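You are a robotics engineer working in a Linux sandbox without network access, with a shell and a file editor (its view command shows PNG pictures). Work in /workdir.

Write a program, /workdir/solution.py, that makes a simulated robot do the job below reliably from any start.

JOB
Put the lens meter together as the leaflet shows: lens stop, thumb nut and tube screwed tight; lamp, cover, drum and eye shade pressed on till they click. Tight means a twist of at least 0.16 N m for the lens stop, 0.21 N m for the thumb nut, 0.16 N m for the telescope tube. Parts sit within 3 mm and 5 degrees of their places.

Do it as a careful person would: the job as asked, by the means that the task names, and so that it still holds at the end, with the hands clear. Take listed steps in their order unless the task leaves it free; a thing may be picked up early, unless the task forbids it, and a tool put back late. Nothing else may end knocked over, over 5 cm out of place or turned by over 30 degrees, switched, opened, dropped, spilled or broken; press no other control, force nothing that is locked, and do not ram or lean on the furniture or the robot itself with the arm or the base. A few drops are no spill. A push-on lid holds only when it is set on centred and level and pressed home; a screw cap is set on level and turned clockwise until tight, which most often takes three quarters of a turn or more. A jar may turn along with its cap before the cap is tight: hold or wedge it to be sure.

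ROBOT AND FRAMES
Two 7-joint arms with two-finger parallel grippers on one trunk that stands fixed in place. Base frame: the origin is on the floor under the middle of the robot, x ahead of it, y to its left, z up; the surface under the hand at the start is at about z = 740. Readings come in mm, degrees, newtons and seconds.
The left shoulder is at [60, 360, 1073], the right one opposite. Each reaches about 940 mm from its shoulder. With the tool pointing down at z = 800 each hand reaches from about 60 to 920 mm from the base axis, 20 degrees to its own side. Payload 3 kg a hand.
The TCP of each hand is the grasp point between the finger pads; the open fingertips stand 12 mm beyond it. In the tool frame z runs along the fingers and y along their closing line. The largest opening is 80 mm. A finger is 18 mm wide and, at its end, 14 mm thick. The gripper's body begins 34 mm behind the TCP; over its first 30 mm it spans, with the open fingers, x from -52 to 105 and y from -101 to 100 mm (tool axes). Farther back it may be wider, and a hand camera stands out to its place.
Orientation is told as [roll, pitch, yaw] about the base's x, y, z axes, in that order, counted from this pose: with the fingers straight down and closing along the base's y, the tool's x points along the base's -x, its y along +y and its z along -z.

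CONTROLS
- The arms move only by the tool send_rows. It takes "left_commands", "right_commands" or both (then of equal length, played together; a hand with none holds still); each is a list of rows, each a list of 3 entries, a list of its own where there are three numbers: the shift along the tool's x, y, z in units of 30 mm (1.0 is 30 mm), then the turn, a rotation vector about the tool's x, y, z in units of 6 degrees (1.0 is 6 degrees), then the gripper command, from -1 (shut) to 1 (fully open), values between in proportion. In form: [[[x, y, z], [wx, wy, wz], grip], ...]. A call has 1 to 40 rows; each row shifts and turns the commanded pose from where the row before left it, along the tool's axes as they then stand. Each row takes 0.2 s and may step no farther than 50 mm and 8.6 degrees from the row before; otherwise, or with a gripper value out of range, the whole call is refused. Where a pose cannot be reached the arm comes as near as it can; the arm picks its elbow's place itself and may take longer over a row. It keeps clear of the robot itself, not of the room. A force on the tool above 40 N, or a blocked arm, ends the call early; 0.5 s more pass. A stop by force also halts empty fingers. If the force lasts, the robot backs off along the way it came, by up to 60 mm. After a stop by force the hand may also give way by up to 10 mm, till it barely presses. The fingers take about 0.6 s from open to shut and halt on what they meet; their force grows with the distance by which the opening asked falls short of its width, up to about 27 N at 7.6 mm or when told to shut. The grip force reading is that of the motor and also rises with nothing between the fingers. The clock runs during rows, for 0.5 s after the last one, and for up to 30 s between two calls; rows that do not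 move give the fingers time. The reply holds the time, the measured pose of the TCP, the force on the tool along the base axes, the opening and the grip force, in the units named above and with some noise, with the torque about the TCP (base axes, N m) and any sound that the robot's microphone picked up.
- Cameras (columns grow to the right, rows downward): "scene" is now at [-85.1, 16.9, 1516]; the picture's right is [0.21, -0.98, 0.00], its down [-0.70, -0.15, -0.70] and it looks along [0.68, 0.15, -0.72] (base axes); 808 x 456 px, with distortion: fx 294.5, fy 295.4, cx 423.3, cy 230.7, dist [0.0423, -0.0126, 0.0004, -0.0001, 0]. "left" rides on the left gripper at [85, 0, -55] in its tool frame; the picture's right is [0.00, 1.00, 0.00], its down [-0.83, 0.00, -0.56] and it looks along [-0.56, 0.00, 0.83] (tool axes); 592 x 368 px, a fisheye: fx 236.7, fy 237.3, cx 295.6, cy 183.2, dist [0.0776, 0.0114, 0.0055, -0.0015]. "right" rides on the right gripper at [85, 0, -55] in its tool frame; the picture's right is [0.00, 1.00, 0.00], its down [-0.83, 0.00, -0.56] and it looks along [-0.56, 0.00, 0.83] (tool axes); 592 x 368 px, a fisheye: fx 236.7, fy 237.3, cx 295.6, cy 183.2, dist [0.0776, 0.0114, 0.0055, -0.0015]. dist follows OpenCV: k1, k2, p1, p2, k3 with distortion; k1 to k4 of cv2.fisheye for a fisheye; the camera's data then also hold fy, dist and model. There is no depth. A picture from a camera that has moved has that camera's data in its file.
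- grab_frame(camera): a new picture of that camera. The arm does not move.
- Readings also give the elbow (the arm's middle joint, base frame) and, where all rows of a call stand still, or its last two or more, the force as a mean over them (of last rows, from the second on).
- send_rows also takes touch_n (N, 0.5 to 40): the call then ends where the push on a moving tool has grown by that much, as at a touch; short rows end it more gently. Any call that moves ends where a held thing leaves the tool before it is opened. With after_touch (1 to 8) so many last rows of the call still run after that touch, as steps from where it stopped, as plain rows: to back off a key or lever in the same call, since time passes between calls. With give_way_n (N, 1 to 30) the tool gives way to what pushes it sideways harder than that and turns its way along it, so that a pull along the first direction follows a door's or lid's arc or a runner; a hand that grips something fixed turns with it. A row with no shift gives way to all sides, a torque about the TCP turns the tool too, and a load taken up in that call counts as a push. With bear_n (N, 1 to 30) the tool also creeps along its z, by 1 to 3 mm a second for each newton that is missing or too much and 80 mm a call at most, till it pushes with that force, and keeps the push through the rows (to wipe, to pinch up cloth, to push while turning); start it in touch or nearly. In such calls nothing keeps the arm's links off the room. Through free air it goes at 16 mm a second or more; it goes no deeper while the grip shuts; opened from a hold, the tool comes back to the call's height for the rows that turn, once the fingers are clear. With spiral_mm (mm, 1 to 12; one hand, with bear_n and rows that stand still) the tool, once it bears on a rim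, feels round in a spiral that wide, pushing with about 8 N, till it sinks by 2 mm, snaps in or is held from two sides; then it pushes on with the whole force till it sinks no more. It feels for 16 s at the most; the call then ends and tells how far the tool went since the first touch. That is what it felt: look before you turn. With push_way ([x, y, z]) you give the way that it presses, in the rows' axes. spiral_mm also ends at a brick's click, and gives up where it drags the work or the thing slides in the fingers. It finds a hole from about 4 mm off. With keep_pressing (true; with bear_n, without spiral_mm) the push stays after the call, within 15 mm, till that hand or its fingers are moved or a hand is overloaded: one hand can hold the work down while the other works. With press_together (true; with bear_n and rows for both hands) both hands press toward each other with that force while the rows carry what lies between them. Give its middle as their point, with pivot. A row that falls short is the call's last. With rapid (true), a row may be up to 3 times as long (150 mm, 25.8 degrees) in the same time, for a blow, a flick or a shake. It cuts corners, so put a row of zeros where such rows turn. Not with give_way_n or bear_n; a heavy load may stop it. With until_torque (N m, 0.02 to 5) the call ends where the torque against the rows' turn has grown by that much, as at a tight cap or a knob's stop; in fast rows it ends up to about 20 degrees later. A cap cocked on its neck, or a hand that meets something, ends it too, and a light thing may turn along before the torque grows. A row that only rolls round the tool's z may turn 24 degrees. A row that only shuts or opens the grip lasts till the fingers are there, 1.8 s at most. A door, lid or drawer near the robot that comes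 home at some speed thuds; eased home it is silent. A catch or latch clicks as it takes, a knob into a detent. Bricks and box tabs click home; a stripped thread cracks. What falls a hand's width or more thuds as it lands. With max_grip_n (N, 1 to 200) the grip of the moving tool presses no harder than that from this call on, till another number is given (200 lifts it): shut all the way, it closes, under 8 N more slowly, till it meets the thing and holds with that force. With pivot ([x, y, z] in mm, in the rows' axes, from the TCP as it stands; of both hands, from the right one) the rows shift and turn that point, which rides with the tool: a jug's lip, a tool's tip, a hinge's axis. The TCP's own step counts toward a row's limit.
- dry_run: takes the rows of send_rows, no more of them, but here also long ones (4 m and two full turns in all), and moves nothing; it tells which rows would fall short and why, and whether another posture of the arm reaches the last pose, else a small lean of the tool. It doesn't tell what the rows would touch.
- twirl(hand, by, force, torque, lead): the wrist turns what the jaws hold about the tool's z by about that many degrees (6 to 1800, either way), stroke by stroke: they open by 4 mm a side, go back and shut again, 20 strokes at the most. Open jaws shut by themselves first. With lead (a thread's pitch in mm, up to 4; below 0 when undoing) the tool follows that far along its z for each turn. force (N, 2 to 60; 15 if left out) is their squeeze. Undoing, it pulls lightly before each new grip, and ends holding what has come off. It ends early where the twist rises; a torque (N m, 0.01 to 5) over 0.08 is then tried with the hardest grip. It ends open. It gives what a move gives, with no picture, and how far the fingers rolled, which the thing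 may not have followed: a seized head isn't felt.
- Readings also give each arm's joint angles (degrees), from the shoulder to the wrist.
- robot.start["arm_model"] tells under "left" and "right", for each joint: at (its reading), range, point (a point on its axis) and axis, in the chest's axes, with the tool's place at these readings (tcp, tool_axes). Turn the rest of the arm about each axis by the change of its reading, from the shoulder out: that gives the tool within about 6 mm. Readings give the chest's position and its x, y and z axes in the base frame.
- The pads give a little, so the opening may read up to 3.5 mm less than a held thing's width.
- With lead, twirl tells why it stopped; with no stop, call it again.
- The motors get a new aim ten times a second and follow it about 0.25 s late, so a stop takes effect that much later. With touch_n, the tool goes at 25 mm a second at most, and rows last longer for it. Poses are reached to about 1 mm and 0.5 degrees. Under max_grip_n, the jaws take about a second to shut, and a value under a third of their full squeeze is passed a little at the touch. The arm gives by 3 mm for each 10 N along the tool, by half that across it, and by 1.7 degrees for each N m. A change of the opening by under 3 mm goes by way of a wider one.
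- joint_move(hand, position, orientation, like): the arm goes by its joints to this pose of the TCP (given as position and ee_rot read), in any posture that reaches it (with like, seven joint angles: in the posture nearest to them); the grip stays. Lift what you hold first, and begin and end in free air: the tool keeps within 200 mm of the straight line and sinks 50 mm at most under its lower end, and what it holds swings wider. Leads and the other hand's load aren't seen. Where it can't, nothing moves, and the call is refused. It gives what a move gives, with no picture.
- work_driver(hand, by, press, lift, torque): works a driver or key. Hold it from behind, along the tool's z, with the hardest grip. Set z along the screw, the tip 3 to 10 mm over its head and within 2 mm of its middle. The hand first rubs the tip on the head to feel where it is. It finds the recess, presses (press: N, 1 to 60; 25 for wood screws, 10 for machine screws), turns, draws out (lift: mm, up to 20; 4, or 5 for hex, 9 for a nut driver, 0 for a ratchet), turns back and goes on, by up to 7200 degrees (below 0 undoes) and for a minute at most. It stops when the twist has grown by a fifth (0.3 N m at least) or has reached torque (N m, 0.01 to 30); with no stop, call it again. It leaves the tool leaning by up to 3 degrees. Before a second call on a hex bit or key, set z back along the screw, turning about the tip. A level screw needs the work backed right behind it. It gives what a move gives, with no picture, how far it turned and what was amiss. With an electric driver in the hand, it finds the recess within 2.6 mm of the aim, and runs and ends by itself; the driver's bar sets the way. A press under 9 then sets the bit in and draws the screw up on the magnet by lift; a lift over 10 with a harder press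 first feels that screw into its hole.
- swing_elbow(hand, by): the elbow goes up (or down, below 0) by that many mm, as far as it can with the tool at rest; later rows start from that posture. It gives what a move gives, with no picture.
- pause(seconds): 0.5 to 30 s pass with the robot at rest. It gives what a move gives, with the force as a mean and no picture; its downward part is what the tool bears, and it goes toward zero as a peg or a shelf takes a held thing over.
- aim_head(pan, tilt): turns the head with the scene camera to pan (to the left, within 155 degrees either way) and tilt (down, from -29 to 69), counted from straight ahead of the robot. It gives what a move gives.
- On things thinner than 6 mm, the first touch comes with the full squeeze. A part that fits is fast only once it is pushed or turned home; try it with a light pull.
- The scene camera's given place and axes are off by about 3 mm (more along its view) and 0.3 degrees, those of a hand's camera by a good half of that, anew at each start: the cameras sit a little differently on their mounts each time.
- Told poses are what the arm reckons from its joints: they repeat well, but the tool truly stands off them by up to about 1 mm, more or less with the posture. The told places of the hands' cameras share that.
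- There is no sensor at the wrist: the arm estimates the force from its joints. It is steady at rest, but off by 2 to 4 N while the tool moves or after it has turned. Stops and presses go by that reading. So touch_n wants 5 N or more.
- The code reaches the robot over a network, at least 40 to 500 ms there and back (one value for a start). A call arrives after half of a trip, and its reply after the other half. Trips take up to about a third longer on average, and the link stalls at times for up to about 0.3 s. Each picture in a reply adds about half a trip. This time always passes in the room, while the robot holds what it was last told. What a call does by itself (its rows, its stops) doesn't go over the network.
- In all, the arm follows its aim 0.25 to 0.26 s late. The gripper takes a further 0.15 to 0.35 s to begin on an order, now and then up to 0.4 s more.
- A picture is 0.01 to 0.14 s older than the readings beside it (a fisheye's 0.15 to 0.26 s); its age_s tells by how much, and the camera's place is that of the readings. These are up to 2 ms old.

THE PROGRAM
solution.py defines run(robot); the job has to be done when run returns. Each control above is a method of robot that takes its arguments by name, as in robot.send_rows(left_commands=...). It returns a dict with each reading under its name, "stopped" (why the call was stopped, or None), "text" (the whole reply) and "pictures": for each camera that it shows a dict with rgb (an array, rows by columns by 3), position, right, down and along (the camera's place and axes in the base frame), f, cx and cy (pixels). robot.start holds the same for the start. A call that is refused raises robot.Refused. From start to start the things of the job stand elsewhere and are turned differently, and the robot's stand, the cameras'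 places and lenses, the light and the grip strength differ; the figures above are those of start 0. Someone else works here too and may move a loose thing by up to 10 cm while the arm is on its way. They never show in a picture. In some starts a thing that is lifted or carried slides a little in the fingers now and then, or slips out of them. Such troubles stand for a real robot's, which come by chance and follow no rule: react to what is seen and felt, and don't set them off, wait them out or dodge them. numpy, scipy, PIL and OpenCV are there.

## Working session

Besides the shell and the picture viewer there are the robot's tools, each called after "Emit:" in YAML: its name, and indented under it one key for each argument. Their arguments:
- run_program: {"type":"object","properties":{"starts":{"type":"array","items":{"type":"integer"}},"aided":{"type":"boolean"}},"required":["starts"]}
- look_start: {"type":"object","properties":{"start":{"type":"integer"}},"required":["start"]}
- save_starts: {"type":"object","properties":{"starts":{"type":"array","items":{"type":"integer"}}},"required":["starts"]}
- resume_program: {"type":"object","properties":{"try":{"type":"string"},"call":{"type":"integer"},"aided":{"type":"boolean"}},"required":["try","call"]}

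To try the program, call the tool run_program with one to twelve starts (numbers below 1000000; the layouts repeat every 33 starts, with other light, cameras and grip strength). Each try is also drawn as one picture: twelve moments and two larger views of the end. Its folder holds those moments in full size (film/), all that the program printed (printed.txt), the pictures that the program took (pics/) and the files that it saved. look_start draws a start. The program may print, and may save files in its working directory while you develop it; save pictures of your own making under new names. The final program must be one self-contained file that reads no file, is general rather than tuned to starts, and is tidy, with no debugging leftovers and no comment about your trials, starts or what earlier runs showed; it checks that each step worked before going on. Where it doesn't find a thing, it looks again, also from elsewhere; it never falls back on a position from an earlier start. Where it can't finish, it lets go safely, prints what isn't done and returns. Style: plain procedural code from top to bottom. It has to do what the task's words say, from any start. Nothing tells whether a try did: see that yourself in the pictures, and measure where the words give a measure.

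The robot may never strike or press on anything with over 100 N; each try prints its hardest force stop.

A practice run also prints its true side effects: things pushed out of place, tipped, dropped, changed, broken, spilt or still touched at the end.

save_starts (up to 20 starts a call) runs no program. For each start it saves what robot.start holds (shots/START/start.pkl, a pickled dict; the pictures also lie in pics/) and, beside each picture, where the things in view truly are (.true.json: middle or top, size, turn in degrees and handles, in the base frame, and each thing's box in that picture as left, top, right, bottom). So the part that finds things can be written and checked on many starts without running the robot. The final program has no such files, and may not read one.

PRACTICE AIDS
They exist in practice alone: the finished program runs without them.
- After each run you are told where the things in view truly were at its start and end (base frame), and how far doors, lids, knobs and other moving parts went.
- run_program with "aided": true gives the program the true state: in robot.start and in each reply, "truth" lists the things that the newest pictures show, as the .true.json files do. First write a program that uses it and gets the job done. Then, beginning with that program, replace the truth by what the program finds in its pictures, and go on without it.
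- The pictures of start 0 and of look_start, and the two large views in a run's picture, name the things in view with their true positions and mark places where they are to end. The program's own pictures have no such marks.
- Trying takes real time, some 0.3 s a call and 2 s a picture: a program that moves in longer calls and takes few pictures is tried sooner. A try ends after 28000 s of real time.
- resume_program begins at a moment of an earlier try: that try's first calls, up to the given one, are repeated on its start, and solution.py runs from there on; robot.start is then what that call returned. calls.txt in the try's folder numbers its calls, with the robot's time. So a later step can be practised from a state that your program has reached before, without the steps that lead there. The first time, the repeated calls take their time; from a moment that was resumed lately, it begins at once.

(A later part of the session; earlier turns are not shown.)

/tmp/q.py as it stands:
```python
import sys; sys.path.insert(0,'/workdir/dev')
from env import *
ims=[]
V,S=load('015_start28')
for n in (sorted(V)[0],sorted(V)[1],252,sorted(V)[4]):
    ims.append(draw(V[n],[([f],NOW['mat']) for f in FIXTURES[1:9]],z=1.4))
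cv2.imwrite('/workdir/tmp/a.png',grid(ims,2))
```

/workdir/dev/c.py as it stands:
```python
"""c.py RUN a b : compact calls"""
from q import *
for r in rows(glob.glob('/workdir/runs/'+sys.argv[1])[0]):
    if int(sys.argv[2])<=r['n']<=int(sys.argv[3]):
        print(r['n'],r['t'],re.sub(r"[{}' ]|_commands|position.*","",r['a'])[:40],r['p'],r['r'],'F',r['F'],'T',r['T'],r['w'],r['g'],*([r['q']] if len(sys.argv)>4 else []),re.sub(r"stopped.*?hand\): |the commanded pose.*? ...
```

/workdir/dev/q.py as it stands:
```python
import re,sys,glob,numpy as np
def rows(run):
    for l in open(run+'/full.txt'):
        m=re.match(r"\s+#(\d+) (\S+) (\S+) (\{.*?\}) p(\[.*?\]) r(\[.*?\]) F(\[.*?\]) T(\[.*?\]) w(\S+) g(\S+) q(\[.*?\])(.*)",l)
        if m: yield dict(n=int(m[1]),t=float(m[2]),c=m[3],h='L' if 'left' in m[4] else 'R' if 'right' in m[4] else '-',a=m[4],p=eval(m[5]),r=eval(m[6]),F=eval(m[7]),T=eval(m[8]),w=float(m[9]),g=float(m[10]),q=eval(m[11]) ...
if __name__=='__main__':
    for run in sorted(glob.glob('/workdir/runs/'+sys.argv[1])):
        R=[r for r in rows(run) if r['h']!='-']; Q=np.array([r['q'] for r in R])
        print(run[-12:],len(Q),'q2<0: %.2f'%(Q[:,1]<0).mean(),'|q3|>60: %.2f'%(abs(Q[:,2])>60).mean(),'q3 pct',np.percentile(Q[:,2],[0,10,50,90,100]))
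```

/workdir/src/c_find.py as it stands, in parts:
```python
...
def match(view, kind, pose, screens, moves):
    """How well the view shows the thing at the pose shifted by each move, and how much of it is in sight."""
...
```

```bash
cd /workdir && cat src/c_find.py
```

```text
# ---------------------------------------------------------------- colours

# Log brightness against the mat and its spread; red over green and blue over
# yellow; the spread of these two along and across the hue.
PAINTS = {
    "mat": (-0.1, 0.25, -0.09, 0.14, 0.05, 0.035),
    "cream": (0.25, 0.3, 0.02, -0.09, 0.028, 0.018),
    "white": (0.45, 0.22, 0.0, -0.01, 0.022, 0.02),
    "steel": (-0.1, 0.4, -0.01, 0.03, 0.08, 0.035),
    "black": (-1.2, 0.33, -0.02, 0.05, 0.13, 0.07),
    "brass": (-0.2, 0.5, 0.17, -0.7, 0.24, 0.07),
    "yellow": (0.0, 0.45, 0.14, -0.92, 0.25, 0.07),
    "orange": (-0.2, 0.4, 0.53, -0.84, 0.22, 0.08),
    "red": (-0.4, 0.35, 0.82, -0.42, 0.27, 0.1),
    "purple": (-0.3, 0.35, 0.37, 0.47, 0.17, 0.08),
    "blue": (-0.45, 0.4, -0.36, 0.7, 0.18, 0.09),
    "teal": (-0.4, 0.45, -0.6, 0.35, 0.17, 0.08),
    "green": (-0.7, 0.55, -0.45, -0.1, 0.15, 0.14),
}


def tones(view):
    logs = np.log(cv2.GaussianBlur(view["rgb"], (0, 0), 0.7) + 10)
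    return logs @ np.float32([[1 / 3, 1, -0.5], [1 / 3, -1, -0.5], [1 / 3, 0, 1]])


def likeness(view, paint):
    """For each pixel, from 0 to 1, how much it looks like the paint."""
    if paint not in view:
        light, light_spread, red, blue, along, across = PAINTS[paint]
        hue = unit(np.array([red, blue]))
        scale = np.float32([[1 / light_spread, 0, 0], [0, *hue / along], [0, *hue[::-1] * [-1, 1] / across]])
        off = (tones(view) - np.float32(NOW["cast"][view["name"]] + [light, red, blue])) @ scale.T
        view[paint] = 1 / (1 + ((off ** 2).sum(2) / 5) ** 2)
    return view[paint]


def edge_maps(view):
    """For eight directions of the normal, how much each pixel looks like an edge."""
    if "edges" not in view:
        logs = np.log(cv2.GaussianBlur(view["rgb"], (0, 0), 0.8) + 40)
        east, south = cv2.Sobel(logs, -1, 1, 0) / 8, cv2.Sobel(logs, -1, 0, 1) / 8
        slope = [np.linalg.norm(east * float(np.cos(t)) + south * float(np.sin(t)), axis=2)
                 for t in np.arange(8) * np.pi / 8]
        clear = np.maximum(np.array(slope) - 1.5 * np.roll(slope, 4, 0), 0)
        view["edges"] = np.uint8(255 * np.minimum(1, 1.25 * clear / (clear + 0.03)))
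    return view["edges"]


def lattice(xs, ys, z=0.0):
    return np.stack(np.broadcast_arrays(*np.meshgrid(xs, ys, indexing="ij"), z), -1).astype(float)


def learn_cast(views):
    """Take each camera's brightness and colour cast from how it shows the mat."""
    points = carry(NOW["mat"], lattice(np.arange(-140, 141, 10), np.arange(-330, 331, 10))).reshape(-1, 3)
    for name in {view["name"] for view in views}:
        seen = [sample(tones(view), to_pixels(view, points)[None])[0][unhidden(view, points, [own_hand(view)])]
                for view in views if view["name"] == name]
        seen = np.vstack(seen)
        bluer = seen[seen[:, 2] > np.percentile(seen[:, 2], 75) - 0.07]
        NOW["cast"][name] = np.median(bluer, 0) - [0, *PAINTS["mat"][2:4]]


# ---------------------------------------------------------------- finding things

# Patches by which a thing is first noticed: paint, middle, least and most area.
MARKS = {
    "base": [("black", (-43, -69, 43), 200, 1600), ("blue", (-43, -69, 55), 400, 2900)],
    "lamp": [("green", (0, 0, 19), 60, 500)],
    "battery": [("green", (0, 0, 14), 60, 750), ("brass", (0, 0, 41), 70, 520)],
    "wheel": [("white", (0, 0, 8), 500, 3000)],
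    "cover": [("blue", (0, 0, 11), 400, 2900)],
    "drum": [("orange", (0, 0, 10), 300, 1600)],
    "stop": [("black", (0, 0, 20), 400, 2200)],
    "table": [("teal", (0, 0, 9), 200, 3500)],
    "pad": [("purple", (0, 0, 14), 150, 1200)],
    "arm": [("yellow", (0, -28, 8), 500, 2700)],
    "pin": [("red", (0, 0, 19), 35, 330)],
    "bridge": [("cream", (0, -22, 16), 1500, 8000), ("black", (0, 0, 25), 15, 110)],
    "tube": [("black", (0, 0, 44), 100, 600), ("brass", (0, 0, 3), 60, 600)],
    "nut": [("brass", (0, 0, 10), 250, 1200), ("yellow", (0, 0, 10), 250, 1200)],
    "eyepiece": [("blue", (0, 0, 20), 100, 1300)],
    "shade": [("black", (0, 0, 8), 300, 1800)],
}


def find_mat(views):
    """The pose of the blue work mat, or None."""
    points = lattice(np.arange(100, 1200, 5), np.arange(-1000, 1000, 5), TABLE_Z)
    blue = np.zeros(points.shape[:2], np.float32)
    for view in views:
        tone, pixels = tones(view), to_pixels(view, points)
        grey = np.median(tone[tone[..., 0] > np.percentile(tone[..., 0], 45)], 0)
        light, red, bluish = np.moveaxis(sample(tone, pixels) - grey, -1, 0)
        like = (light > -0.8) & (red < -0.03) & (bluish > 0.09) & (bluish < 0.4) & in_picture(view, pixels)
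        blue = np.maximum(blue, like)
    best, pose = 0.3, None
    for yaw in range(-44, 45, 2):
        x, y, _ = np.moveaxis(abs(carry(turn(z=-yaw), lattice(*[np.arange(-400, 401, 5)] * 2))), -1, 0)
        inside, around = (x <= 150) & (y <= 340), (x <= 180) & (y <= 370)
        match = cv2.filter2D(blue, -1, np.float32(2.0 * inside - around) / inside.sum())
        if match.max() > best:
            best, pose = match.max(), shift(*points.reshape(-1, 3)[match.argmax()]) @ turn(z=yaw)
    return pose


def solids_of(kind):
    """A thing's solids; those of the base take in all that sits on it."""
    fitted = NOW["fitted"] if kind == "base" else []
    return SHAPES[kind] + [(s[0], s[1] + x, s[2] + y, s[3], s[4], s[5] + z, s[6] + z, s[7])
                           for part, (x, y, z) in fitted for s in SHAPES[part]]


def corners(kind):
    return creases([solid for solid in SHAPES[kind] if not hollow(solid)], 2.0)[:, :3]


def middle(kind):
    solids = [solid for solid in SHAPES[kind] if not hollow(solid)]
    weights = [s[3] * s[4] * (s[6] - s[5]) * (1 if square(s) else np.pi) * (1 + (s[7] == "brass")) for s in solids]
    return np.average([(s[1], s[2], (s[5] + s[6]) / 2) for s in solids], 0, weights)


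def rests(kind):
    """The poses in which a part can lie on a level surface at z = 0, upright first."""
    planes, centre = ConvexHull(corners(kind)).equations, middle(kind)
    downs, poses = [np.array([0, 0, -1.0])], [np.eye(4)]
    for plane in planes[np.argsort(-planes[:, :3] @ centre - planes[:, 3])]:
        foot = centre - (plane[:3] @ centre + plane[3]) * plane[:3]
        down = np.array([np.hypot(*plane[:2]), 0, plane[2]]) if kind in ROUND else plane[:3]
        if (planes[:, :3] @ foot + planes[:, 3]).max() < 0.05 and max(np.dot(downs, down)) < 0.9:
            axis = unit(np.cross(down, [0, 0, -1]) + [0, 1e-6, 0])
            downs.append(down)
            poses.append(shift(z=-plane[3]) @ turn(*axis * np.degrees(np.arccos(np.clip(-down[2], -1, 1)))))
    return poses


def nearest_rest(kind, pose):
    return max(rests(kind), key=lambda rest: rest[2, :3] @ pose[2, :3])


def match(view, kind, pose, screens, moves):
    """How well the view shows the thing at the pose shifted by each move, and how much of it is in sight."""
    solids, screens, eye = solids_of(kind), [own_hand(view), *screens], eye_pose(view)[:3, 3]
    if kind == "finger pads":
        screens = []
    points, pixels, normals, share = outline(view, solids, pose, screens)
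    if share < 0.2 or len(points) < 8:
        return np.zeros(len(moves)), 0.0

    def moved(points):
        at = to_pixels(view, points)
        slopes = np.stack([to_pixels(view, points + axis) - at for axis in np.eye(3)])
        at = np.rint(at + np.tensordot(moves, slopes, 1)).astype(int)
        return at[..., 1].clip(0, view["rgb"].shape[0] - 1), at[..., 0].clip(0, view["rgb"].shape[1] - 1)

    ways = np.rint(np.arctan2(normals[:, 1], normals[:, 0]) * 8 / np.pi).astype(int) % 8
    edges = edge_maps(view)[(ways, *moved(points))].mean(1) / 255
    low, high = pixels.min(0), pixels.max(0)
    step = max(1.0, np.sqrt(np.prod(high - low)) / 20)
    rim = int(np.ceil(2.5 / step)) + 1
    area = lattice(*[np.arange(a - rim * step, b + rim * step, step) for a, b in zip(low, high)])
    rays = to_rays(view, area[..., :2].reshape(-1, 2))
    depth, which = cast(solids, pose, eye, rays)
    surface = eye + rays * np.where(which < 0, np.linalg.norm(points.mean(0) - eye), depth)[:, None]
    seen = unhidden(view, surface, screens)
    paints = np.array([solid[7] or "" for solid in solids] + [""])[which]
    inside = [likeness(view, paint)[moved(surface[seen & (paints == paint)])] for paint in set(paints[seen]) - {""}]
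    shape = np.uint8(which >= 0).reshape(area.shape[:2])
    beyond = cv2.dilate(shape, None, iterations=rim) > cv2.dilate(shape, None, iterations=rim - 1)
    beyond = beyond.ravel() & seen
    if not inside or not beyond.any():
        return np.zeros(len(moves)), 0.0
    spill = likeness(view, MARKS[kind][0][0] if kind in MARKS else solids[0][7])[moved(surface[beyond])].mean(1)
    return np.sqrt(edges * np.hstack(inside).mean(1)) * (1 - 0.7 * spill), share


def evidence(views, kind, pose, screens):
    """How well the views show the thing at the pose, by its colours and by how exactly its edges lie."""
    edges = fit(solids_of(kind), pose, views, [0.3, 0.3, 0, 0, 0, 0], (1.5, 1.5), screens=screens)[1]
    return (best_match(views, kind, [pose], screens, spread(0.6, 3))[0] + edges) / 2


def presence(view, kind, pose, screens):
    """How well one view shows the thing at the pose; 1 if too little of that place is in sight to tell."""
    scores, share = match(view, kind, pose, screens, spread(0.6, 3))
    return max(scores.max(), evidence([view], kind, pose, screens)) if share else 1.0


def nearest_views(views, point, screens, count):
    views = [view for view in views if unhidden(view, point[None], [own_hand(view), *screens])[0]]
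    return sorted(views, key=lambda view: np.linalg.norm(eye_pose(view)[:3, 3] - point))[:count]


def spread(reach, count=11, heights=(0,)):
    """Shifts by up to reach along x and y, at each of the heights."""
    return np.array(list(itertools.product(*[np.linspace(-reach, reach, count)] * 2, heights)))


def best_match(views, kind, poses, screens, moves):
    """The best score and pose among the poses, each shifted by each of the moves."""
    best = 0.0, poses[0]
    for pose in poses:
        results = [match(view, kind, pose, screens, moves) for view in views]
        scores = sum(score * share for score, share in results) / max(0.8, sum(share for _, share in results))
        if np.max(scores) > best[0]:
            best = scores.max(), shift(*moves[scores.argmax()]) @ pose
    return best


def spun(pose, point, angle):
    """The pose turned about the vertical through a point."""
    return shift(*point) @ turn(z=angle) @ shift(*-np.asarray(point)) @ pose


def on_bench(point):
    x, y, _ = carry(inverse(NOW["mat"]), point)
    return -210 < x < WALL and -620 < y < 560 and not any(x > foot and abs(y - mid) < 205 for foot, mid in LEAFLETS)


def noticed(views, kind, rest, screens, within):
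    """Places of the patches that could be marks of the thing lying in a rest, with their views and marks."""
    found = []
    for paint, mark, least, most in MARKS[kind]:
        for view, level in itertools.product(views, (0.5, 0.75)):
            _, _, sizes, centres = cv2.connectedComponentsWithStats(np.uint8(likeness(view, paint) > level))
            eye, rays = eye_pose(view)[:3, 3], to_rays(view, centres)
            depth = (carry(rest, mark)[2] - eye[2]) / np.minimum(rays[:, 2], -1e-3)
            places, areas = eye + rays * depth[:, None], sizes[:, 4] * (depth / view["f"]) ** 2
            likely = (areas > least) & (areas < most) & (sizes[:, 4] > 6) & (depth < 520)
            for i in np.flatnonzero(likely & unhidden(view, places, [own_hand(view), *screens])):
                if within(places[i]):
                    found.append((depth[i], places[i], view, mark))
    kept = []
    for _, place, view, mark in sorted(found, key=lambda entry: entry[0]):
        if all(np.linalg.norm(place - other[0]) > 6 or mark != other[2] for other in kept):
            kept.append((place, view, mark))
    return kept


def even(kind, pose):
    """Whether a thing in this pose looks the same from all sides."""
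    return kind in ROUND and abs(pose[2, 2]) > 0.99


def refined(views, kind, pose, screens, reach=7):
    """The score and the pose of a thing that lies about at the pose."""
    centre, yaws = carry(pose, middle(kind)), [0] if even(kind, pose) else range(-8, 9, 2)
    near = nearest_views(views, centre, screens, 3) or views[-1:]
    pose = best_match(near, kind, [spun(pose, centre, yaw) for yaw in yaws], screens, spread(reach))[1]
    slack = [3, 3, 0, 0, 0, 0 if even(kind, pose) else 4]
    pose = fit(solids_of(kind), pose, near, slack, (3, 2, 1.5), shift(*centre), screens)[0]
    return best_match(near, kind, [pose], screens, spread(0.5, 5))[0], pose


def candidates(views, kind, poses, screens, within=on_bench):
    """Scores and poses of what looks like the thing in one of the resting poses."""
    found = []
    for rest in poses:
        rough, kept = [], []
        for place, view, mark in noticed(views, kind, rest, screens, within):
            pose = shift(*place - carry(rest, mark)) @ rest
            tries = [spun(pose, place, yaw) for yaw in range(0, 1 if even(kind, rest) else 360, 12)]
            rough.append(best_match([view], kind, tries, screens, spread(9)))
        for score, pose in sorted(rough, key=lambda entry: -entry[0])[:10]:
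            if score > 0.3 and not any(np.all(np.less(apart(pose, other), (5, 15))) for other in kept):
                kept.append(pose)
        found += [refined(views, kind, pose, screens) for pose in kept]
    return found


def crossings(views, kind, screens, within):
    """Places, at any height, where two views show a patch that could be a mark of the thing; each with its mark."""
    found = []
    for (paint, mark, least, most), view, level in itertools.product(MARKS[kind], views, (0.4, 0.7)):
        _, _, sizes, centres = cv2.connectedComponentsWithStats(np.uint8(likeness(view, paint) > level))
        eye, rays = eye_pose(view)[:3, 3], to_rays(view, centres)
        depths = (TABLE_Z + np.arange(3, 170, 1.5) - eye[2]) / np.minimum(rays[:, 2:], -0.1)
        places, areas = eye + rays[:, None] * depths[..., None], sizes[:, 4:] * (depths / view["f"]) ** 2
        known = np.min([cast(solids, pose, eye, rays)[0] for solids, pose in [own_hand(view), *screens]], 0)
        support = sum(sample(cv2.GaussianBlur(likeness(other, paint), (0, 0), 0.6 * np.sqrt(least)),
                             to_pixels(other, places)) for other in views if other is not view)
        support = support * (areas > 0.6 * least) * (areas < most) * (depths < known[:, None] - 4)
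        for row, weights in zip(places, support):
            if weights.max() > 0.35 and within(row[weights.argmax()]):
                found.append((weights.max(), np.average(row, 0, weights > 0.85 * weights.max()), mark))
    groups = []
    for _, place, mark in sorted(found, key=lambda entry: -entry[0]):
        near = [places for places, other in groups if other == mark and np.linalg.norm(place - places[0]) < 14]
        if near:
            near[0].append(place)
        else:
            groups.append(([place], mark))
    return [(np.median(places, 0), mark) for places, mark in sorted(groups, key=lambda group: -len(group[0]))[:3]]


def attitudes(kind):
    """Turns that between them come within about 15 degrees of any in which a thing may lie."""
    rolls = [0] if kind in ROUND else np.arange(0, 360 if kind in LOPSIDED else 180, 22.5)
    return [turn(z=yaw) @ turn(y=tilt) @ turn(z=roll) for tilt in np.arange(0, 181, 22.5) for roll in rolls
            for yaw in np.linspace(0, 360, int(16 * np.sin(np.radians(tilt))) + 2)[1:]]


def freed(views, kind, pose, screens, reaches):
    """The pose fitted with no surface taken for granted."""
    frame = shift(*carry(pose, middle(kind)))
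    return fit(SHAPES[kind], pose, views, [4, 4, 4, 12, 12, 12], reaches, frame, screens)[0]


def tumbled(views, kind, screens, within):
    """Poses of what looks like the thing, lying at any height and in any way."""
    found, moves = [], spread(6, 5, np.linspace(-6, 6, 5))
    for place, mark in crossings(views, kind, screens, within):
        poses = [shift(*place) @ attitude @ shift(*np.negative(mark)) for attitude in attitudes(kind)]
        for some, count in ((nearest_views(views, place, screens, 1), len(poses) // 4), (views, 12)):
            rough = [best_match(some, kind, [pose], screens, moves) for pose in poses]
            order = np.argsort([-score for score, _ in rough])[:count]
            poses = [poses[i] for i in order]
        found += [freed(views, kind, rough[i][1], screens, (9, 7, 5, 4)) for i in order if rough[i][0] > 0.2]
    return found


def ticks(views, pose, height):
    """How plainly the wheel's rim shows ticks at this height."""
    t = np.radians(np.arange(360))
    ring, total = carry(pose, np.c_[28 * np.cos(t), 28 * np.sin(t), height + 0 * t]), 0.0
    for view in views:
        light = sample(tones(view), to_pixels(view, ring)[None])[0, :, 0]
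        facing = (unit(eye_pose(view)[:3, 3] - ring) * unit(ring - ring.mean(0))).sum(1)
        seen = unhidden(view, ring, [own_hand(view), *standing()]) & (facing > 0.3)
        total += abs(2 * light - np.roll(light, 4) - np.roll(light, -4))[seen].sum()
    return total


def settled(views, kind, pose):
    """A freely fitted pose with the right side up, evened out if the part lies about flat."""
    if ticks(views, pose, 9) > ticks(views, pose, 3) if kind == "wheel" else kind == "table" and pose[2, 2] < 0:
        pose = pose @ shift(*2 * middle(kind)) @ turn(y=180)
    if kind in ROUND:
        pose = pose @ turn(z=np.degrees(np.arctan2(-pose[2, 1], -pose[2, 0])))
    tilt = np.cross(pose[2, :3], nearest_rest(kind, pose)[2, :3])
    if np.linalg.norm(np.cross(corners(kind) - middle(kind), tilt), axis=1).max() < 3:
        pose = pose @ shift(*middle(kind)) @ turn(*-np.degrees(tilt)) @ shift(*-middle(kind))
    height = carry(pose, corners(kind))[:, 2].min() - TABLE_Z
    return shift(z=-height if height < 2 else DECK - height if abs(height - DECK + 1) < 3 else 1) @ pose


def calibrate(views):
    """Correct a hand camera's told place by where its pictures show the open fingers."""
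    hand = views[0]["name"]
    moves = spread(4.5, 19, np.linspace(-4.5, 4.5, 19))
    scores = sum(match(view, "finger pads", view["tool"], [], moves @ view["tool"][:3, :3].T)[0] for view in views)
    off = moves[scores.argmax()]
    for reach in (2, 1.5, 1.5, 1.5):
        pulls = [edge_pulls(view, SHAPES["finger pads"], view["tool"] @ shift(*off), [], reach, view["tool"])
                 for view in views]
        off = off + np.linalg.solve(sum(p[0] for p in pulls)[:3, :3] + np.eye(3), sum(p[1] for p in pulls)[:3])
    NOW["mount"][hand] = shift(*-off) @ NOW["mount"][hand]
```

```bash
cd /workdir && cat dev/build.py dev/t14.py dev/drop.py dev/x5.py; python dev/build.py && (OMP_NUM_THREADS=1 timeout 2000 python dev/mock.py 7 drum pin > tmp/mock7.txt 2>&1 &) ; (cd dev; OMP_NUM_THREADS=1 timeout 3000 python t14.py $(seq 0 32) > ../tmp/t14.txt 2>&1 &); sleep 5; echo started
```

```text
"""build.py [final] | [resume RUN N] [+extra.py]"""
import glob, sys, re
a=[x for x in sys.argv[1:] if not x.startswith('+')]; extra=[x[1:] for x in sys.argv[1:] if x.startswith('+')]
src='\n\n'.join(open(f).read() for f in sorted(glob.glob('/workdir/src/[a-z]_*.py')))
if a[:1]==['final']:
    out=[];ded=None
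    for l in src.split('\n'):
        ind=len(l)-len(l.lstrip())
        if ded is not None and l.strip() and ind<=ded: ded=None
        if l.endswith('#dbg'):
            if l.strip().startswith('if not resumed'): ded=ind
            continue
        out.append(l[4:] if ded is not None else l)
    src='\n'.join(out)
else:
    for e in extra: src+='\n\n'+open('/workdir/dev/'+e).read()
    src+=open('/workdir/dev/debug.py').read()
    if a[:1]==['resume']:
        src+=f"\nRESUME_N={a[2]}\nRESUME="+repr(open(glob.glob(f'/workdir/runs/{a[1]}*/ck_{a[2]}.pkl')[0],'rb').read())+'\n'
compile(src,'solution.py','exec'); open('/workdir/solution.py','w').write(src); print(len(src.split('\n')),'lines')
"""t14.py S.. : plan all steps from the real survey of that layout"""
from env import *
def pitch(T): return np.degrees(np.arctan2(-T[2,0],-T[2,2]))
def real_world(s):
    for d in sorted(glob.glob('/workdir/runs/0*_start*'),reverse=True):
        if int(d.split('start')[-1])%33!=s or not glob.glob(d+'/ck_*') or int(d.split('/')[-1][:3])<16: continue
        n=min(int(f.split('_')[-1][:-4]) for f in glob.glob(d+'/ck_*')); N=pickle.load(open(f'{d}/ck_{n}.pkl','rb'))[0]
        if N['fitted']: continue
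        NOW.clear(); NOW.update(N,creases={},failed={h:[] for h in HANDS}); NOW['loose']=[p for p in NOW['loose'] if on_bench(p['pose'][:3,3])]; return d
    world(s)
def brief(kind,p): return kind+':NONE' if p is None else f"{kind[:3]}:{p['hand'][0]}{pitch(p['from']@p['onset']):.0f}>{pitch(p['to']@p['grip']):.0f}"+('' if p['seats'] else 'VIA')+('' if np.allclose(p['grip'],p['onset']) else str(turn_of(p['onset']@inverse(p['grip'])).round()))+f"({p['costs'][0]:.0f})"
if __name__=='__main__':
  for s in map(int,sys.argv[1:]):
    real_world(s); t=time.time(); o=[]; miss=wanted()
    for kind,seat,entry in STEPS:
        c=[p for p in NOW['loose'] if p['kind']==kind] or [dict(kind=kind,pose=shift(*free_spots(kind,relief(),[0],1)[0]))]
        p=plan(c[0],seat)
        if p is None or p['costs'][0]>9: o.append(brief(kind,p))
        NOW['loose']=[q for q in NOW['loose'] if q is not c[0]]; NOW['fitted'].append((kind,seat))
    print(s,' '.join(o),round(time.time()-t),'s',miss or '',flush=True)
_travel = travel
def travel(hand, goal):
    load = NOW["load"]
    if not load or not DEV.get("drop"): return _travel(hand, goal)
    DEV["drop"] = False; rng = DEV["rng"]
    legs = legs_through(hand, [goal])
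    if not legs or falls_short(hand, legs): legs = [(NOW["aim"][hand], shift(z=70) @ NOW["aim"][hand], 0)]
    poses = along(legs); z = np.array([p[2, 3] for p in poses]) - NOW["aim"][hand][2, 3]
    k = int(np.argmax(z > min(z.max() - 1, rng.uniform(25, 100)))) if rng.random() < 0.55 else int(rng.integers(3, len(poses)))
    play(hand, poses[:max(0, k - 3)])
    rest = (poses + poses[-1:] * 3)[max(0, k - 3):k + 3]
    tilt = unit(rng.normal(size=3) * [1, 1, 0]) * rng.uniform(2, 12)
    rest = [p @ turn(*tilt * min(1, (i + 1) / 4)) for i, p in enumerate(rest)]
    rows = rows_through(hand, rest)
    for r in rows[-4:]: r[2] = float(min(1, (load["width"] + 6) / 40 - 1))
    NOW["load"], NOW["opening"][hand] = None, load["width"] + 6
    call("send_rows", **{f"{hand}_commands": rows}, rapid=True); relax(hand)
    note("DROP", load["kind"], DEV["n"], poses[k][:3, 3].round())
    raise Setback("test drop")
NAMES = {'battery': 'battery', 'wheel': 'axis wheel', 'pad': 'marker pad', 'table': 'lens table', 'arm': 'marker arm', 'pin': 'marker pin', 'bridge': 'telescope bridge', 'eyepiece': 'eyepiece', 'cover': 'battery cover', 'lamp': 'target lamp', 'stop': 'lens stop', 'drum': 'power drum'}
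def assemble():
    rng = DEV["rng"] = np.random.default_rng(int(abs(NOW["base"][:2, 3]).sum() * 10))
    order = [STEPS[i] for i in rng.permutation(18)]
    order = [s for s in order if s[0] not in NAMES] + [s for s in order if s[0] in NAMES]
    for i, (kind, seat, entry) in enumerate(order):
        try:
            part, move = next_move(kind, seat); note_route(kind, move); pick(part, move)
            DEV["drop"] = True
            travel(move["hand"], shift(z=entry - seat[2] + 12) @ move["to"] @ inverse(NOW["load"]["held"]))
        except Setback as e:
            note("SETBACK", e); DEV["drop"] = False
            try: recover()
            except Setback: pass
        if kind not in wanted(): continue
        try:
            checkpoint("fallen", kind=kind); note("CASE", DEV["n"], kind)
            if kind not in NAMES:
                search(overview(), [])
            else:
                if i % 5 == 2: overview()
                cs = []
                for cam in (NOW["hand"], "scene"):
                    NOW["robot"].grab_frame(camera=cam)
                    cs = [np.array(t["centre"]) for t in DEV["truth"] if t["name"] == NAMES[kind]]
                    cs = [c for c in cs if all(np.linalg.norm(carry(p["pose"], middle(kind))[:2] - c[:2]) > 12 for p in NOW["loose"] if p["kind"] == kind)]
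                    if cs: break
                note("TRUE", kind, cs)
                if cs and cs[0][2] > 700:
                    inspect(cs[0])
                    if kind in wanted(): note("UNSEEN"); NOW["loose"].append({"kind": kind, "pose": shift(*cs[0] - middle(kind)), "fake": True})
        except Setback as e: note("SETBACK", e)
        if kind in wanted(): note("LOST"); NOW["loose"].append({"kind": kind, "pose": shift(10, 0, 0), "fake": True})
    overview()
def final_look(): pass
2070 lines
started
```

```bash
cd /workdir && for d in runs/019_start{2,3,9,14,17,19,22,28}; do echo "== $d"; awk '/^shade #/{f=1} f' $d/log.txt | head -14 | cut -c1-170; done
```

```text
== runs/019_start2
shade #615 t=1068.8 left pitch 0->-0 yaw -50->-24 w38 cost 0.2  
  above 0.76 [-0.08  0.33]
  near 0.6 [-0.18  0.56]
  width 34.8 off [-0.31 -0.1   0.54] [-0.2 -0.  -0.1]
  in hand 0.47 0.62 [-0.16 -0.01 -0.21] 0.0 wide 0.46 [-0.39 -0.01 -0.07] 0.1 34.8
  base 0.73 [-0.13  0.65  0.11] [-0.13  0.09 -0.01]
    #629 touch; line {'heard': 'snap'}
  down [-0.53  0.09  0.69]
  seated 0.7 0.7 0.92 [ 0.7 -0.7  0. ]
RESULT [] 0
END real 1714 cpu 90 clock 1117.8 calls 640 pics 112
== runs/019_start3
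shade #903 t=2034.0 right pitch 0->-0 yaw 10->26 w38 cost 0.2  
  above 0.77 [0.89 0.56]
  near 0.49 [0.46 0.39]
  width 34.2 off [0.15 0.04 0.19] [-0.3 -0.  -0.2]
  in hand 0.56 0.66 [-0.09  0.09 -0.12] 0.0 wide 0.55 [ 0.05  0.1  -0.26] 0.3 34.2
  base 0.74 [ 0.15 -0.19  0.2 ] [-0.09 -0.27  0.07]
    #917 touch; line {'heard': 'snap'}
  down [0.09 0.41 0.01]
  seated 0.73 0.73 0.92 [ 0.7  0.  -1. ]
RESULT [] 0
END real 2682 cpu 261 clock 2087.2 calls 928 pics 181
== runs/019_start9
shade #660 t=1210.7 right pitch 8->8 yaw -30->21 w38 cost 1.0  
  above 0.82 [0.4  0.27]
  near 0.69 [-0.06  0.35]
  width 34.8 off [0.23 0.62 0.07] [ 0.07 -0.1  -0.2 ]
  in hand 0.5 0.63 [-0.34  0.01 -0.46] 0.0 wide 0.44 [ 0.72  0.02 -1.65] 1.0 34.8
  base 0.7 [0.02 0.3  0.1 ] [ 0.11 -0.14  0.03]
    #674 touch; line {'heard': 'snap'}
  down [-0.06  0.17 -0.32]
    #676  {'heard': 'pop'}
  seated 0.3 0.3 0.92 [ 0.7 -0.7 -3. ]
  tamp [-0.36  0.22 -7.82]
SETBACK 683 the shade is not on its seat
found base 0.64 [799. -19. 772.] 
     lead shade 0.33 [ 830. -108.  757.] up [-0.98  0.    0.21]
== runs/019_start14
shade #843 t=1659.1 right pitch 0->-0 yaw -10->21 w38 cost 0.3  
  above 0.78 [-0.    0.18]
  near 0.47 [1.63 0.33]
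  width 34.0 off [-0.59 -0.5   0.22] [-0.1  0.1 -0.1]
  in hand 0.49 0.55 [-0.47 -0.07 -0.65] -0.0 wide 0.45 [-0.4  -0.08 -0.83] -0.5 34.0
  base 0.7 [ 0.06  0.32 -0.3 ] [-0.1  -0.09  0.  ]
    #857 touch; line {'heard': 'snap'}
  down [-0.   -0.07  0.18]
  seated 0.73 0.73 0.92 [ 0.7  0.  -1.5]
RESULT [] 0
END real 2336 cpu 137 clock 1708.3 calls 868 pics 160
== runs/019_start17
shade #594 t=1001.7 right pitch 0->-0 yaw 0->37 w38 cost 0.4  
  above 0.77 [2.9  1.79]
  near 0.42 [0.19 0.69]
  width 34.6 off [ 0.42  0.27 -0.21] [0.1 0.1 0.3]
  in hand 0.54 0.69 [-0.34  0.01 -0.46] -0.0 wide 0.54 [ 0.4   0.01 -1.07] 0.2 34.6
  base 0.86 [-0.19 -0.04  0.25] [ 0.03 -0.22 -0.09]
    #608 touch; line {'heard': 'snap'}
  down [ 0.82  0.75 -1.01]
  seated 0.75 0.75 0.91 [ 0.7  0.7 -2. ]
RESULT [] 0
END real 1688 cpu 77 clock 1049.3 calls 619 pics 113
== runs/019_start19
shade #701 t=1247.7 right pitch 16->16 yaw 90->30 w38 cost 2.1  
  above 0.66 [0.57 0.63]
  near 0.45 [-0.15 -0.26]
  width 35.1 off [ 0.29 -0.15 -0.17] [ 0.17 -0.1  -0.1 ]
  in hand 0.59 0.65 [ 0.32 -0.01  0.44] -0.0 wide 0.67 [-0.29 -0.    1.05] 0.4 35.1
  base 0.78 [ 0.1   0.17 -0.26] [ 0.   -0.    0.02]
    #715 touch; line {'heard': 'snap'}
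  down [0.4  0.58 1.32]
    #717  {'heard': 'pop'}
  seated 0.78 0.78 0.92 [0.7 0.7 0.5]
    #722 touch; line {'heard': 'snap'}
  tamp [-0.47 -0.57  0.76]
RESULT [] 0
END real 2082 cpu 65 clock 1314.3 calls 731 pics 102
== runs/019_start22
shade #701 t=1331.9 right pitch 0->-0 yaw -40->5 w38 cost 1.2  
  above 0.81 [0.16 0.41]
  near 0.65 [0.46 0.06]
  width 34.6 off [ 0.47 -0.06  0.31] [ 0.1  0.1 -0.1]
  in hand 0.62 0.64 [-0.45  0.03 -0.61] 0.0 wide 0.61 [-0.22  0.03 -0.84] 0.4 34.6
  base 0.71 [ 0.11 -0.04 -0.22] [0.1  0.3  0.15]
    #715 touch; line {'heard': 'snap'}
  down [0.08 0.61 0.6 ]
  seated 0.77 0.77 0.92 [0.7 0.7 0. ]
RESULT [] 0
END real 2191 cpu 228 clock 1382.6 calls 728 pics 136
== runs/019_start28
shade #671 t=1295.3 right pitch 0->-0 yaw 20->32 w38 cost 0.2  
  above 0.8 [0.3  0.08]
  near 0.53 [-0.16  0.  ]
  width 34.2 off [0.21 0.25 0.33] [ 0.2 -0.1 -0.1]
  in hand 0.52 0.65 [-0.09 -0.12 -0.12] 0.0 wide 0.5 [ 0.21 -0.13 -0.41] -0.1 34.2
  base 0.79 [ 0.27  0.02 -0.48] [-0.06  0.07 -0.01]
    #685 touch; line {'heard': 'snap'}
  down [-0.04  0.43  0.24]
  seated 0.77 0.77 0.92 [ 0.7  0.7 -1.5]
RESULT [] 0
END real 2017 cpu 96 clock 1348.1 calls 696 pics 120
```

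```bash
cd /workdir && for a in "9 672 677" "19 713 718" "2 627 632" "17 606 611" "22 713 718"; do set -- $a; echo "== $1"; python dev/c.py 019_start$1 $2 $3 | cut -c1-200; done; grep -h "pop" runs/*/log.txt | wc -l; grep -l "pop" runs/*/log.txt
```

```text
== 9
673 1233.8 right:3 [780.8, -18.0, 946.1] [-0.1, -7.8, 21.4] F [2.3, 1.7, -1.5] T [-0.11, 0.36, -0.08] 34.8 45.3   
674 1236.0 right:8,touch_n:7 [781.4, -17.7, 938.3] [-0.1, -7.8, 21.4] F [-1.1, 0.2, 2.6] T [-0.01, -0.12, -0.03] 34.8 44.7  ~~; ~ {'heard': 'snap'}
675 1236.9 hand:right, [781.4, -17.7, 938.3] [-0.1, -7.8, 21.4] F [-1.1, 0.0, 2.5] T [0.03, -0.07, -0.01] 34.8 45.0   
676 1238.7 right:2 [781.4, -17.7, 938.3] [-0.1, -7.8, 21.4] F [-2.0, -1.9, 1.4] T [0.19, -0.23, -0.14] 42.7 0.0   {'heard': 'pop'}
677 1240.3 right:4 [781.3, -17.7, 978.3] [-0.1, -7.8, 21.4] F [-1.0, -1.0, 2.0] T [0.14, -0.08, -0.09] 42.7 0.0   
== 19
714 1271.8 right:3 [657.6, -11.0, 947.1] [-0.1, -16.1, 29.8] F [0.8, -0.6, 0.2] T [0.09, 0.15, -0.05] 35.1 20.6   
715 1274.0 right:8,touch_n:7 [658.6, -10.1, 939.8] [-0.1, -16.1, 29.8] F [0.0, 0.4, -0.2] T [0.06, -0.02, -0.13] 35.1 20.6  ~~; ~ {'heard': 'snap'}
716 1275.0 hand:right, [658.7, -10.0, 939.9] [-0.1, -16.1, 29.8] F [0.0, 0.7, -0.3] T [0.01, -0.01, -0.14] 35.1 20.9   
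717 1276.4 right:2 [658.7, -10.0, 939.8] [-0.1, -16.1, 29.8] F [0.1, 0.8, -0.1] T [0.02, 0.02, -0.13] 43.3 0.0   {'heard': 'pop'}
718 1278.0 right:4 [658.6, -10.6, 979.1] [-0.1, -16.1, 29.8] F [-0.1, 0.9, -0.6] T [-0.06, 0.05, -0.4] 43.3 0.1   
== 2
628 1088.6 left:3 [676.2, 51.6, 945.4] [-0.3, -0.1, -23.9] F [-1.3, 0.6, -0.6] T [-0.2, -0.09, -0.03] 34.8 30.1   
629 1090.6 left:8,touch_n:7 [675.9, 51.8, 937.9] [-0.3, -0.1, -23.9] F [1.2, 0.5, 1.4] T [-0.02, 0.03, 0.05] 34.8 30.3  ~~; ~ {'heard': 'snap'}
630 1091.5 hand:left, [676.0, 51.8, 937.9] [-0.3, -0.1, -23.9] F [1.1, 0.6, 1.1] T [0.0, 0.06, 0.05] 34.8 30.0   
631 1092.9 left:2 [675.9, 51.8, 937.8] [-0.3, -0.1, -23.9] F [1.4, 0.3, 0.2] T [0.03, 0.1, 0.12] 42.7 0.0   
632 1094.4 left:4 [676.2, 51.4, 978.3] [-0.3, -0.1, -23.9] F [0.7, 0.5, -1.6] T [-0.01, -0.01, -0.1] 42.7 0.0   
== 17
607 1021.0 right:3 [642.8, 6.6, 946.7] [0.1, -0.1, 36.6] F [-0.4, -0.4, -0.2] T [-0.12, -0.27, -0.17] 34.6 39.8   
608 1023.3 right:8,touch_n:7 [643.8, 7.6, 936.9] [0.1, -0.1, 36.6] F [1.2, 0.9, -0.6] T [-0.09, 0.14, -0.06] 34.6 39.6  ~~; ~ {'heard': 'snap'}
609 1024.1 hand:right, [643.8, 7.6, 936.9] [0.1, -0.1, 36.6] F [1.2, 0.6, -0.8] T [-0.07, 0.16, -0.05] 34.6 39.9   
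610 1025.3 right:2 [643.8, 7.5, 936.9] [0.1, -0.1, 36.6] F [0.6, 0.0, -1.1] T [-0.1, 0.2, -0.05] 42.5 0.0   
611 1026.7 right:4 [643.1, 7.6, 977.0] [0.2, -0.2, 36.6] F [0.3, 0.1, -1.0] T [-0.05, 0.02, -0.22] 42.5 0.1   
== 22
714 1352.1 right:3 [532.6, -355.7, 945.2] [-0.2, 0.0, 5.7] F [1.5, -1.0, 3.3] T [0.22, 0.03, 0.05] 34.6 34.5   
715 1354.2 right:8,touch_n:7 [532.8, -354.8, 937.4] [-0.1, -0.1, 5.7] F [0.1, 0.8, -0.9] T [-0.11, 0.03, 0.11] 34.6 33.9  ~~; ~ {'heard': 'snap'}
716 1355.0 hand:right, [532.8, -354.8, 937.4] [-0.2, -0.1, 5.7] F [-0.3, 0.7, -1.0] T [-0.12, 0.03, 0.12] 34.6 33.5   
717 1356.4 right:2 [532.8, -354.8, 937.4] [-0.2, -0.1, 5.7] F [-0.7, -0.5, -0.6] T [-0.06, 0.05, 0.12] 42.5 0.1   
718 1357.8 right:4 [532.4, -354.8, 976.9] [-0.2, -0.1, 5.6] F [-1.0, -0.7, -1.5] T [-0.21, -0.16, -0.11] 42.5 0.1   
6
runs/009_start7/log.txt
runs/013_start2/log.txt
runs/016_start5/log.txt
runs/019_start19/log.txt
runs/019_start9/log.txt
```

```bash
cd /workdir && for d in 009_start7 013_start2 016_start5; do echo == $d; grep -B7 -A2 "pop" runs/$d/log.txt | cut -c1-160; done; echo; for d in runs/016_start*; do grep -H "^shade #" $d/log.txt | cut -c1-140; done; cat tmp/mock7.txt tmp/t14.txt
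```

```text
== 009_start7
  miss [-0.75 -0.75 -0.66] [-0.01 -0.37  0.05]
    #37  {"left joints allow a turn about the tool's z of": [280.0, -130.0]}
  miss [1.05 0.25 0.84] [0.1  0.13 0.06]
    #38 stopped in row 9 (left hand): the force on the tool changed by as much as was asked; the commanded pose now lies on the row's line, as far along as the 
  down stopped in row 9 (left hand): the force on the tool changed by as much as was asked; the commanded pose now lies on the row's line, as far along as the t
    #39  {"left joints allow a turn about the tool's z of": [280.0, -130.0]}
  press None [ 0.95 -0.05 -0.36]
    #41  {"left joints allow a turn about the tool's z of": [280.0, -130.0], 'heard': 'pop'}
    #42  {"left joints allow a turn about the tool's z of": [280.0, -130.0]}
  seated 0.51 [ 0.  -7.  50.9]
--
  miss [0.13 0.41 0.94] [-0.07 -0.04  0.14]
    #125 stopped in row 12 (left hand): the force on the tool changed by as much as was asked; the commanded pose now lies on the row's line, as far along as th
  down stopped in row 12 (left hand): the force on the tool changed by as much as was asked; the commanded pose now lies on the row's line, as far along as the 
    #126 stopped in row 5 (left hand): it sank and bears again, or is held from two sides; the commanded pose is now the measured one {"left joints allow a turn
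  spiral stopped in row 5 (left hand): it sank and bears again, or is held from two sides; the commanded pose is now the measured one [ 0.83  3.11 -0.36]
    #127  {"left joints allow a turn about the tool's z of": [230.0, -210.0]}
  press None [ 0.83  3.11 -0.36]
    #129  {"left joints allow a turn about the tool's z of": [230.0, -210.0], 'heard': 'pop'}
    #130  {"left joints allow a turn about the tool's z of": [150.0, -180.0]}
  seated 0.73 [-43.   -69.    39.81]
== 013_start2
    #188  {'stops so far': '4, the hardest at 40 N'}
    #189 the force on the tool passed its limit at 40 N (the readings are from after the stop); the commanded pose is now the measured one {'stops so far': '5, 
    #190  {'stops so far': '5, the hardest at 40 N'}
   stroke 14 -0.04 66.6 32.6 [ 0.6 -0.5 -0.8] [(-157.0, 793.0)]
    #191 the force on the tool passed its limit at 40 N (the readings are from after the stop); the commanded pose is now the measured one {'stops so far': '6, 
SETBACK the left hand did not get where it was sent
    #193  {'stops so far': '6, the hardest at 40 N'}
    #194  {'heard': 'pop', 'stops so far': '6, the hardest at 40 N'}
table #195 t=363.2 left pitch 8 yaw -154->-84 costs [0.5  0.61 3.37] 
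    #197  {'stops so far': '6, the hardest at 40 N'}
== 016_start5
  above 0.73 [0.51 0.22]
  near 0.48 [0.57 0.05 0.02]
  width 33.8 off [0.01 0.08 0.28] [ 0.1  0.2 -0.2]
  in hand 0.63 0.67 [-0.43 -0.1  -0.59] 0.0 wide 0.63 [-0.29 -0.11 -0.72] 0.2 33.8
  base 0.81 [-0.01  0.46  0.32] [-0.08  0.08  0.  ]
    #808  {'heard': 'snap'}
  down [-0.71 -0.23  0.14]
    #809  {'heard': 'pop'}
    #810  {'heard': 'thud'}
  seated 0.57 0.5 0.92 [-0.7  0.7  5.5]

runs/016_start1/log.txt:shade #781 t=1410.5 right pitch -0->-0 yaw 80->27 w38 cost 0.4  
runs/016_start29/log.txt:shade #612 t=1305.5 right pitch 0->-0 yaw 30->28 w38 cost 0.2  
runs/016_start30/log.txt:shade #893 t=1504.4 right pitch 0->-0 yaw 10->40 w38 cost 0.2  
runs/016_start5/log.txt:shade #794 t=1415.7 right pitch 0->-0 yaw 0->27 w38 cost 0.2  
runs/016_start6/log.txt:shade #647 t=1272.3 right pitch 0->-0 yaw 0->1 w38 cost 0.2  
runs/016_start8/log.txt:shade #665 t=1190.3 right pitch 0->-0 yaw -50->32 w38 cost 0.3  
Traceback (most recent call last):
  File "/workdir/dev/t14.py", line 14, in <module>
    real_world(s); t=time.time(); o=[]; miss=wanted()
                                             ~~~~~~^^
  File "/workdir/src/g_survey.py", line 101, in wanted
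    kinds = [kind for kind, _, _ in STEPS[len(NOW["fitted"]) + (NOW["placed"] is not None):]]
                                                                ~~~^^^^^^^^^^
KeyError: 'placed'
```

```bash
cd /workdir && python - <<'E'
import glob,re,collections
W=collections.defaultdict(list)
for f in sorted(glob.glob('runs/01[689]_start*/log.txt')):
    k=None
    for l in open(f):
        m=re.match(r'(\w+) #\d+ t=\S+ \w+ pitch (\S+)->(\S+) .* w([\d.]+)',l)
        if m: k=(m[1],float(m[4])); p=abs(int(m[2]))
        m=re.match(r'  width ([\d.]+)',l)
        if m and k: W[k].append((p,round(float(m[1])-k[1],1)))
import numpy as np
for k,v in sorted(W.items()): a=np.array([x[1] for x in v]); print(k,len(v),np.percentile(a,[0,25,50,75,100]).round(1))
print(W[('shade',38.)])
E
sed -i 's/NOW.update(N,creases={},failed/NOW.update(N,creases={},traces=[],placed=None,failed/' dev/t14.py; cat dev/env.py | head -60; (cd dev; OMP_NUM_THREADS=1 timeout 3000 python t14.py $(seq 0 32) > ../tmp/t14.txt 2>&1 &) ; cat runs/mock7/log.txt | tail -20 | cut -c1-150
```

```text
('arm', 16.0) 27 [-1.1 -0.9 -0.9 -0.7 -0.6]
('arm', 20.0) 10 [-0.6 -0.5 -0.5 -0.4 -0.2]
('battery', 14.0) 67 [-1.5 -1.2 -1.  -0.9 -0.8]
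('bridge', 32.0) 5 [-0.3 -0.3 -0.3 -0.3 -0.3]
('bridge', 42.0) 24 [-0.2 -0.1  0.   0.   0.1]
('cover', 29.0) 3 [-0.4 -0.4 -0.3 -0.2 -0.2]
('cover', 53.0) 27 [-0.8 -0.5 -0.5 -0.4 -0.3]
('drum', 33.0) 29 [-33.   -0.2  -0.1   0.    1.2]
('eyepiece', 29.6) 24 [-1.2 -1.1 -1.  -0.8 -0.7]
('lamp', 16.0) 41 [-1.6 -1.4 -1.3 -1.2  0.8]
('nut', 29.5) 26 [-1.4 -0.8 -0.4 -0.2  0. ]
('pad', 18.0) 26 [-1.1 -0.9 -0.8 -0.7 -0.5]
('pad', 56.0) 10 [-0.9 -0.8 -0.8 -0.6 -0.5]
('pin', 10.0) 88 [-1.6 -1.2 -1.  -1.  -0.7]
('shade', 38.0) 23 [-4.4 -4.  -3.7 -3.3 -2.9]
('stop', 33.0) 28 [-2.1 -1.5 -1.2 -1.  -0.6]
('table', 14.0) 31 [-0.9 -0.3 -0.3 -0.2  1.4]
('tube', 32.0) 24 [-0.8 -0.   0.4  0.6  0.9]
('wheel', 56.0) 37 [-3.4 -2.  -1.3 -1.2 -0.8]
[(0, -4.0), (0, -4.4), (0, -4.0), (0, -4.2), (0, -4.3), (0, -3.2), (0, -3.9), (0, -3.7), (0, -3.6), (0, -3.4), (8, -3.4), (0, -3.0), (0, -3.7), (0, -4.1), (0, -2.9), (0, -4.0), (0, -3.4), (16, -2.9), (0, -3.2), (0, -3.4), (0, -3.8), (0, -3.8), (8, -3.2)]
import glob, pickle, json, sys, os, time
for _f in sorted(glob.glob('/workdir/src/[a-z]_*.py')): exec(compile(open(_f).read(), _f, 'exec'))
np.set_printoptions(precision=2, suppress=True, linewidth=170)
def grid(ims, n):
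    h=max(i.shape[0] for i in ims); w=max(i.shape[1] for i in ims)
    ims=[cv2.copyMakeBorder(np.ascontiguousarray(i),0,h-i.shape[0],0,w-i.shape[1],cv2.BORDER_CONSTANT) for i in ims]
    while len(ims)%n: ims.append(np.zeros_like(ims[0]))
    return np.vstack([np.hstack(ims[i:i+n]) for i in range(0,len(ims),n)])
def lab(im,t):
    im=np.ascontiguousarray(im); cv2.putText(im,str(t),(3,14),0,0.45,(0,0,0),3); cv2.putText(im,str(t),(3,14),0,0.45,(0,255,255),1); return im
def rd(r,h):
    T=shift(*r[h+'_position']); T[:3,:3]=Rotation.from_euler('xyz',r[h+'_ee_rot'],degrees=True).as_matrix(); return T@DOWN
KIND={'meter base':'base','battery':'battery','axis wheel':'wheel','marker pad':'pad','lens table':'table','marker arm':'arm','marker pin':'pin','telescope bridge':'bridge','eyepiece':'eyepiece','battery cover':'cover','target lamp':'lamp','lens stop':'stop','power drum':'drum','thumb nut':'nut'}
def true_pose(t):
    k=KIND[t['name']]
    return k, shift(t['centre'][0],t['centre'][1],t['foot_top_z'][0])@turn(z=t['yaw'])@shift(0,{'arm':33,'bridge':38.5}.get(k,0))
def truths(s):
    th={(t['name'],tuple(t['centre'])):t for f in glob.glob(f'/workdir/shots/{s%33}/pics/*.true.json') for t in json.load(open(f))['things']}
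    return [true_pose(t) for t in th.values()]
def init(s):
    import types
    d=pickle.load(open(f'/workdir/shots/{s}/start.pkl','rb')); NOW.clear()
    return d,wake(types.SimpleNamespace(start=d))
def load8(s):
    def T(p,R):
        M=shift(*p); M[:3,:3]=R; return M
    return [dict(make_view(h,p,T(*q) if q else NOW['chest'],w),tag=t) for t,h,p,q,_,w in pickle.load(open(f'/workdir/runs/008_start{s}/pics.pkl','rb'))]
def draw(view,items,size=None,pad=8,screens=None,z=2):
    uvs=[outline(view,s,T,[own_hand(view)] if screens is None else screens)[1] for s,T in items]
    uv=np.vstack(uvs+[np.zeros((0,2))]); lo=np.zeros(2,int); hi=np.array(view['rgb'].shape[1::-1])
    if size and len(uv):
        lo=np.maximum(uv.min(0)-pad,0).astype(int); hi=(uv.max(0)+pad).astype(int)
    if size: z=size/max(hi-lo)
    im=cv2.resize(np.uint8(view['rgb'])[lo[1]:hi[1],lo[0]:hi[0],::-1],None,fx=z,fy=z,interpolation=cv2.INTER_CUBIC)
    for u in (uv-lo+0.5)*z-0.5: cv2.circle(im,tuple((u*16).astype(int)),9,(255,0,255),-1,cv2.LINE_AA,4)
    return np.ascontiguousarray(im[::-1,::-1])
S8=(0,1,2,4,6,9,11,31)
def note(*a,**k): pass
note_reply=note_view=note_miss=show=note
def world(s):
    "room from start pictures + truth"
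    d,vs=init(s); NOW['mat']=pickle.load(open('/workdir/tmp/rooms.pkl','rb'))[s][0]
    NOW['reading']=d; NOW['chest']=shift(*d['chest position']); NOW['arms']={h:dict(d['arm_model'][h],tool=inverse(NOW['chest'])@tool(h)) for h in HANDS}
    tr=truths(s); NOW['base']=[T for k,T in tr if k=='base'][0]; NOW['loose']=[dict(kind=k,pose=T) for k,T in tr if k!='base']; NOW['fitted']=[]; NOW['hand']='left'
class Views(dict):
    def __getitem__(self,n):
        v=dict.__getitem__(self,n); return dict(v,rgb=np.float32(cv2.imdecode(v['rgb'],1)))
def load(run):
    d=glob.glob(f'/workdir/runs/{run}')[0]; V=Views(); f=open(d+'/views.bin','rb')
    try:
        while 1: v=pickle.load(f); V[v['n']]=v
    except EOFError: pass
    _,S,N=pickle.load(open(d+'/views.pkl','rb')); NOW.clear(); NOW.update(N,creases={}); return V,S
def state(run,n):
    d=glob.glob(f'/workdir/runs/{run}')[0]; k=max(m for m in [int(f.split('_')[-1][:-4]) for f in glob.glob(d+'/ck_*')] if m<=n)
    NOW.update(pickle.load(open(f'{d}/ck_{k}.pkl','rb'))[0])
     lead 0.91 drum [549.07 178.04 750.  ]
     lead 0.91 drum [549.08 178.05 750.  ]
     lead 0.6 drum [547.19 178.9  756.47]
  inspect [549.07 178.04 750.  ] 141
     maybe drum 0.95 [549. 178. 750.] 
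     maybe drum 0.95 [549. 178. 750.] 
found drum 0.95 [549. 178. 750.] 
missing []
drum #150 t=215.2 right pitch -24->-24 yaw 102->119 w33 cost 3.2  
  above 0.93 [-0.03  0.01]
  near 0.95 [-0.04  0.03]
  width 32.9 off [ 0.02 -0.01 -0.01] [ 0.01 -0.   -0.03]
  in hand 0.91 [0.01 0.   0.02] -0.0 32.9
  base 0.88 [0.02 0.   0.03] [ 0.   -0.01  0.02]
  down [-0.02  0.02 -7.02]
  press [ -0.02   0.02 -17.02]
  seated 0.54 0.54 1.0 [-0.7  0.  -3. ]
  tamp [-0.04  0.05 -8.21]
SETBACK 174 the drum is not home
found base 0.77 [614.  61. 771.] 
```

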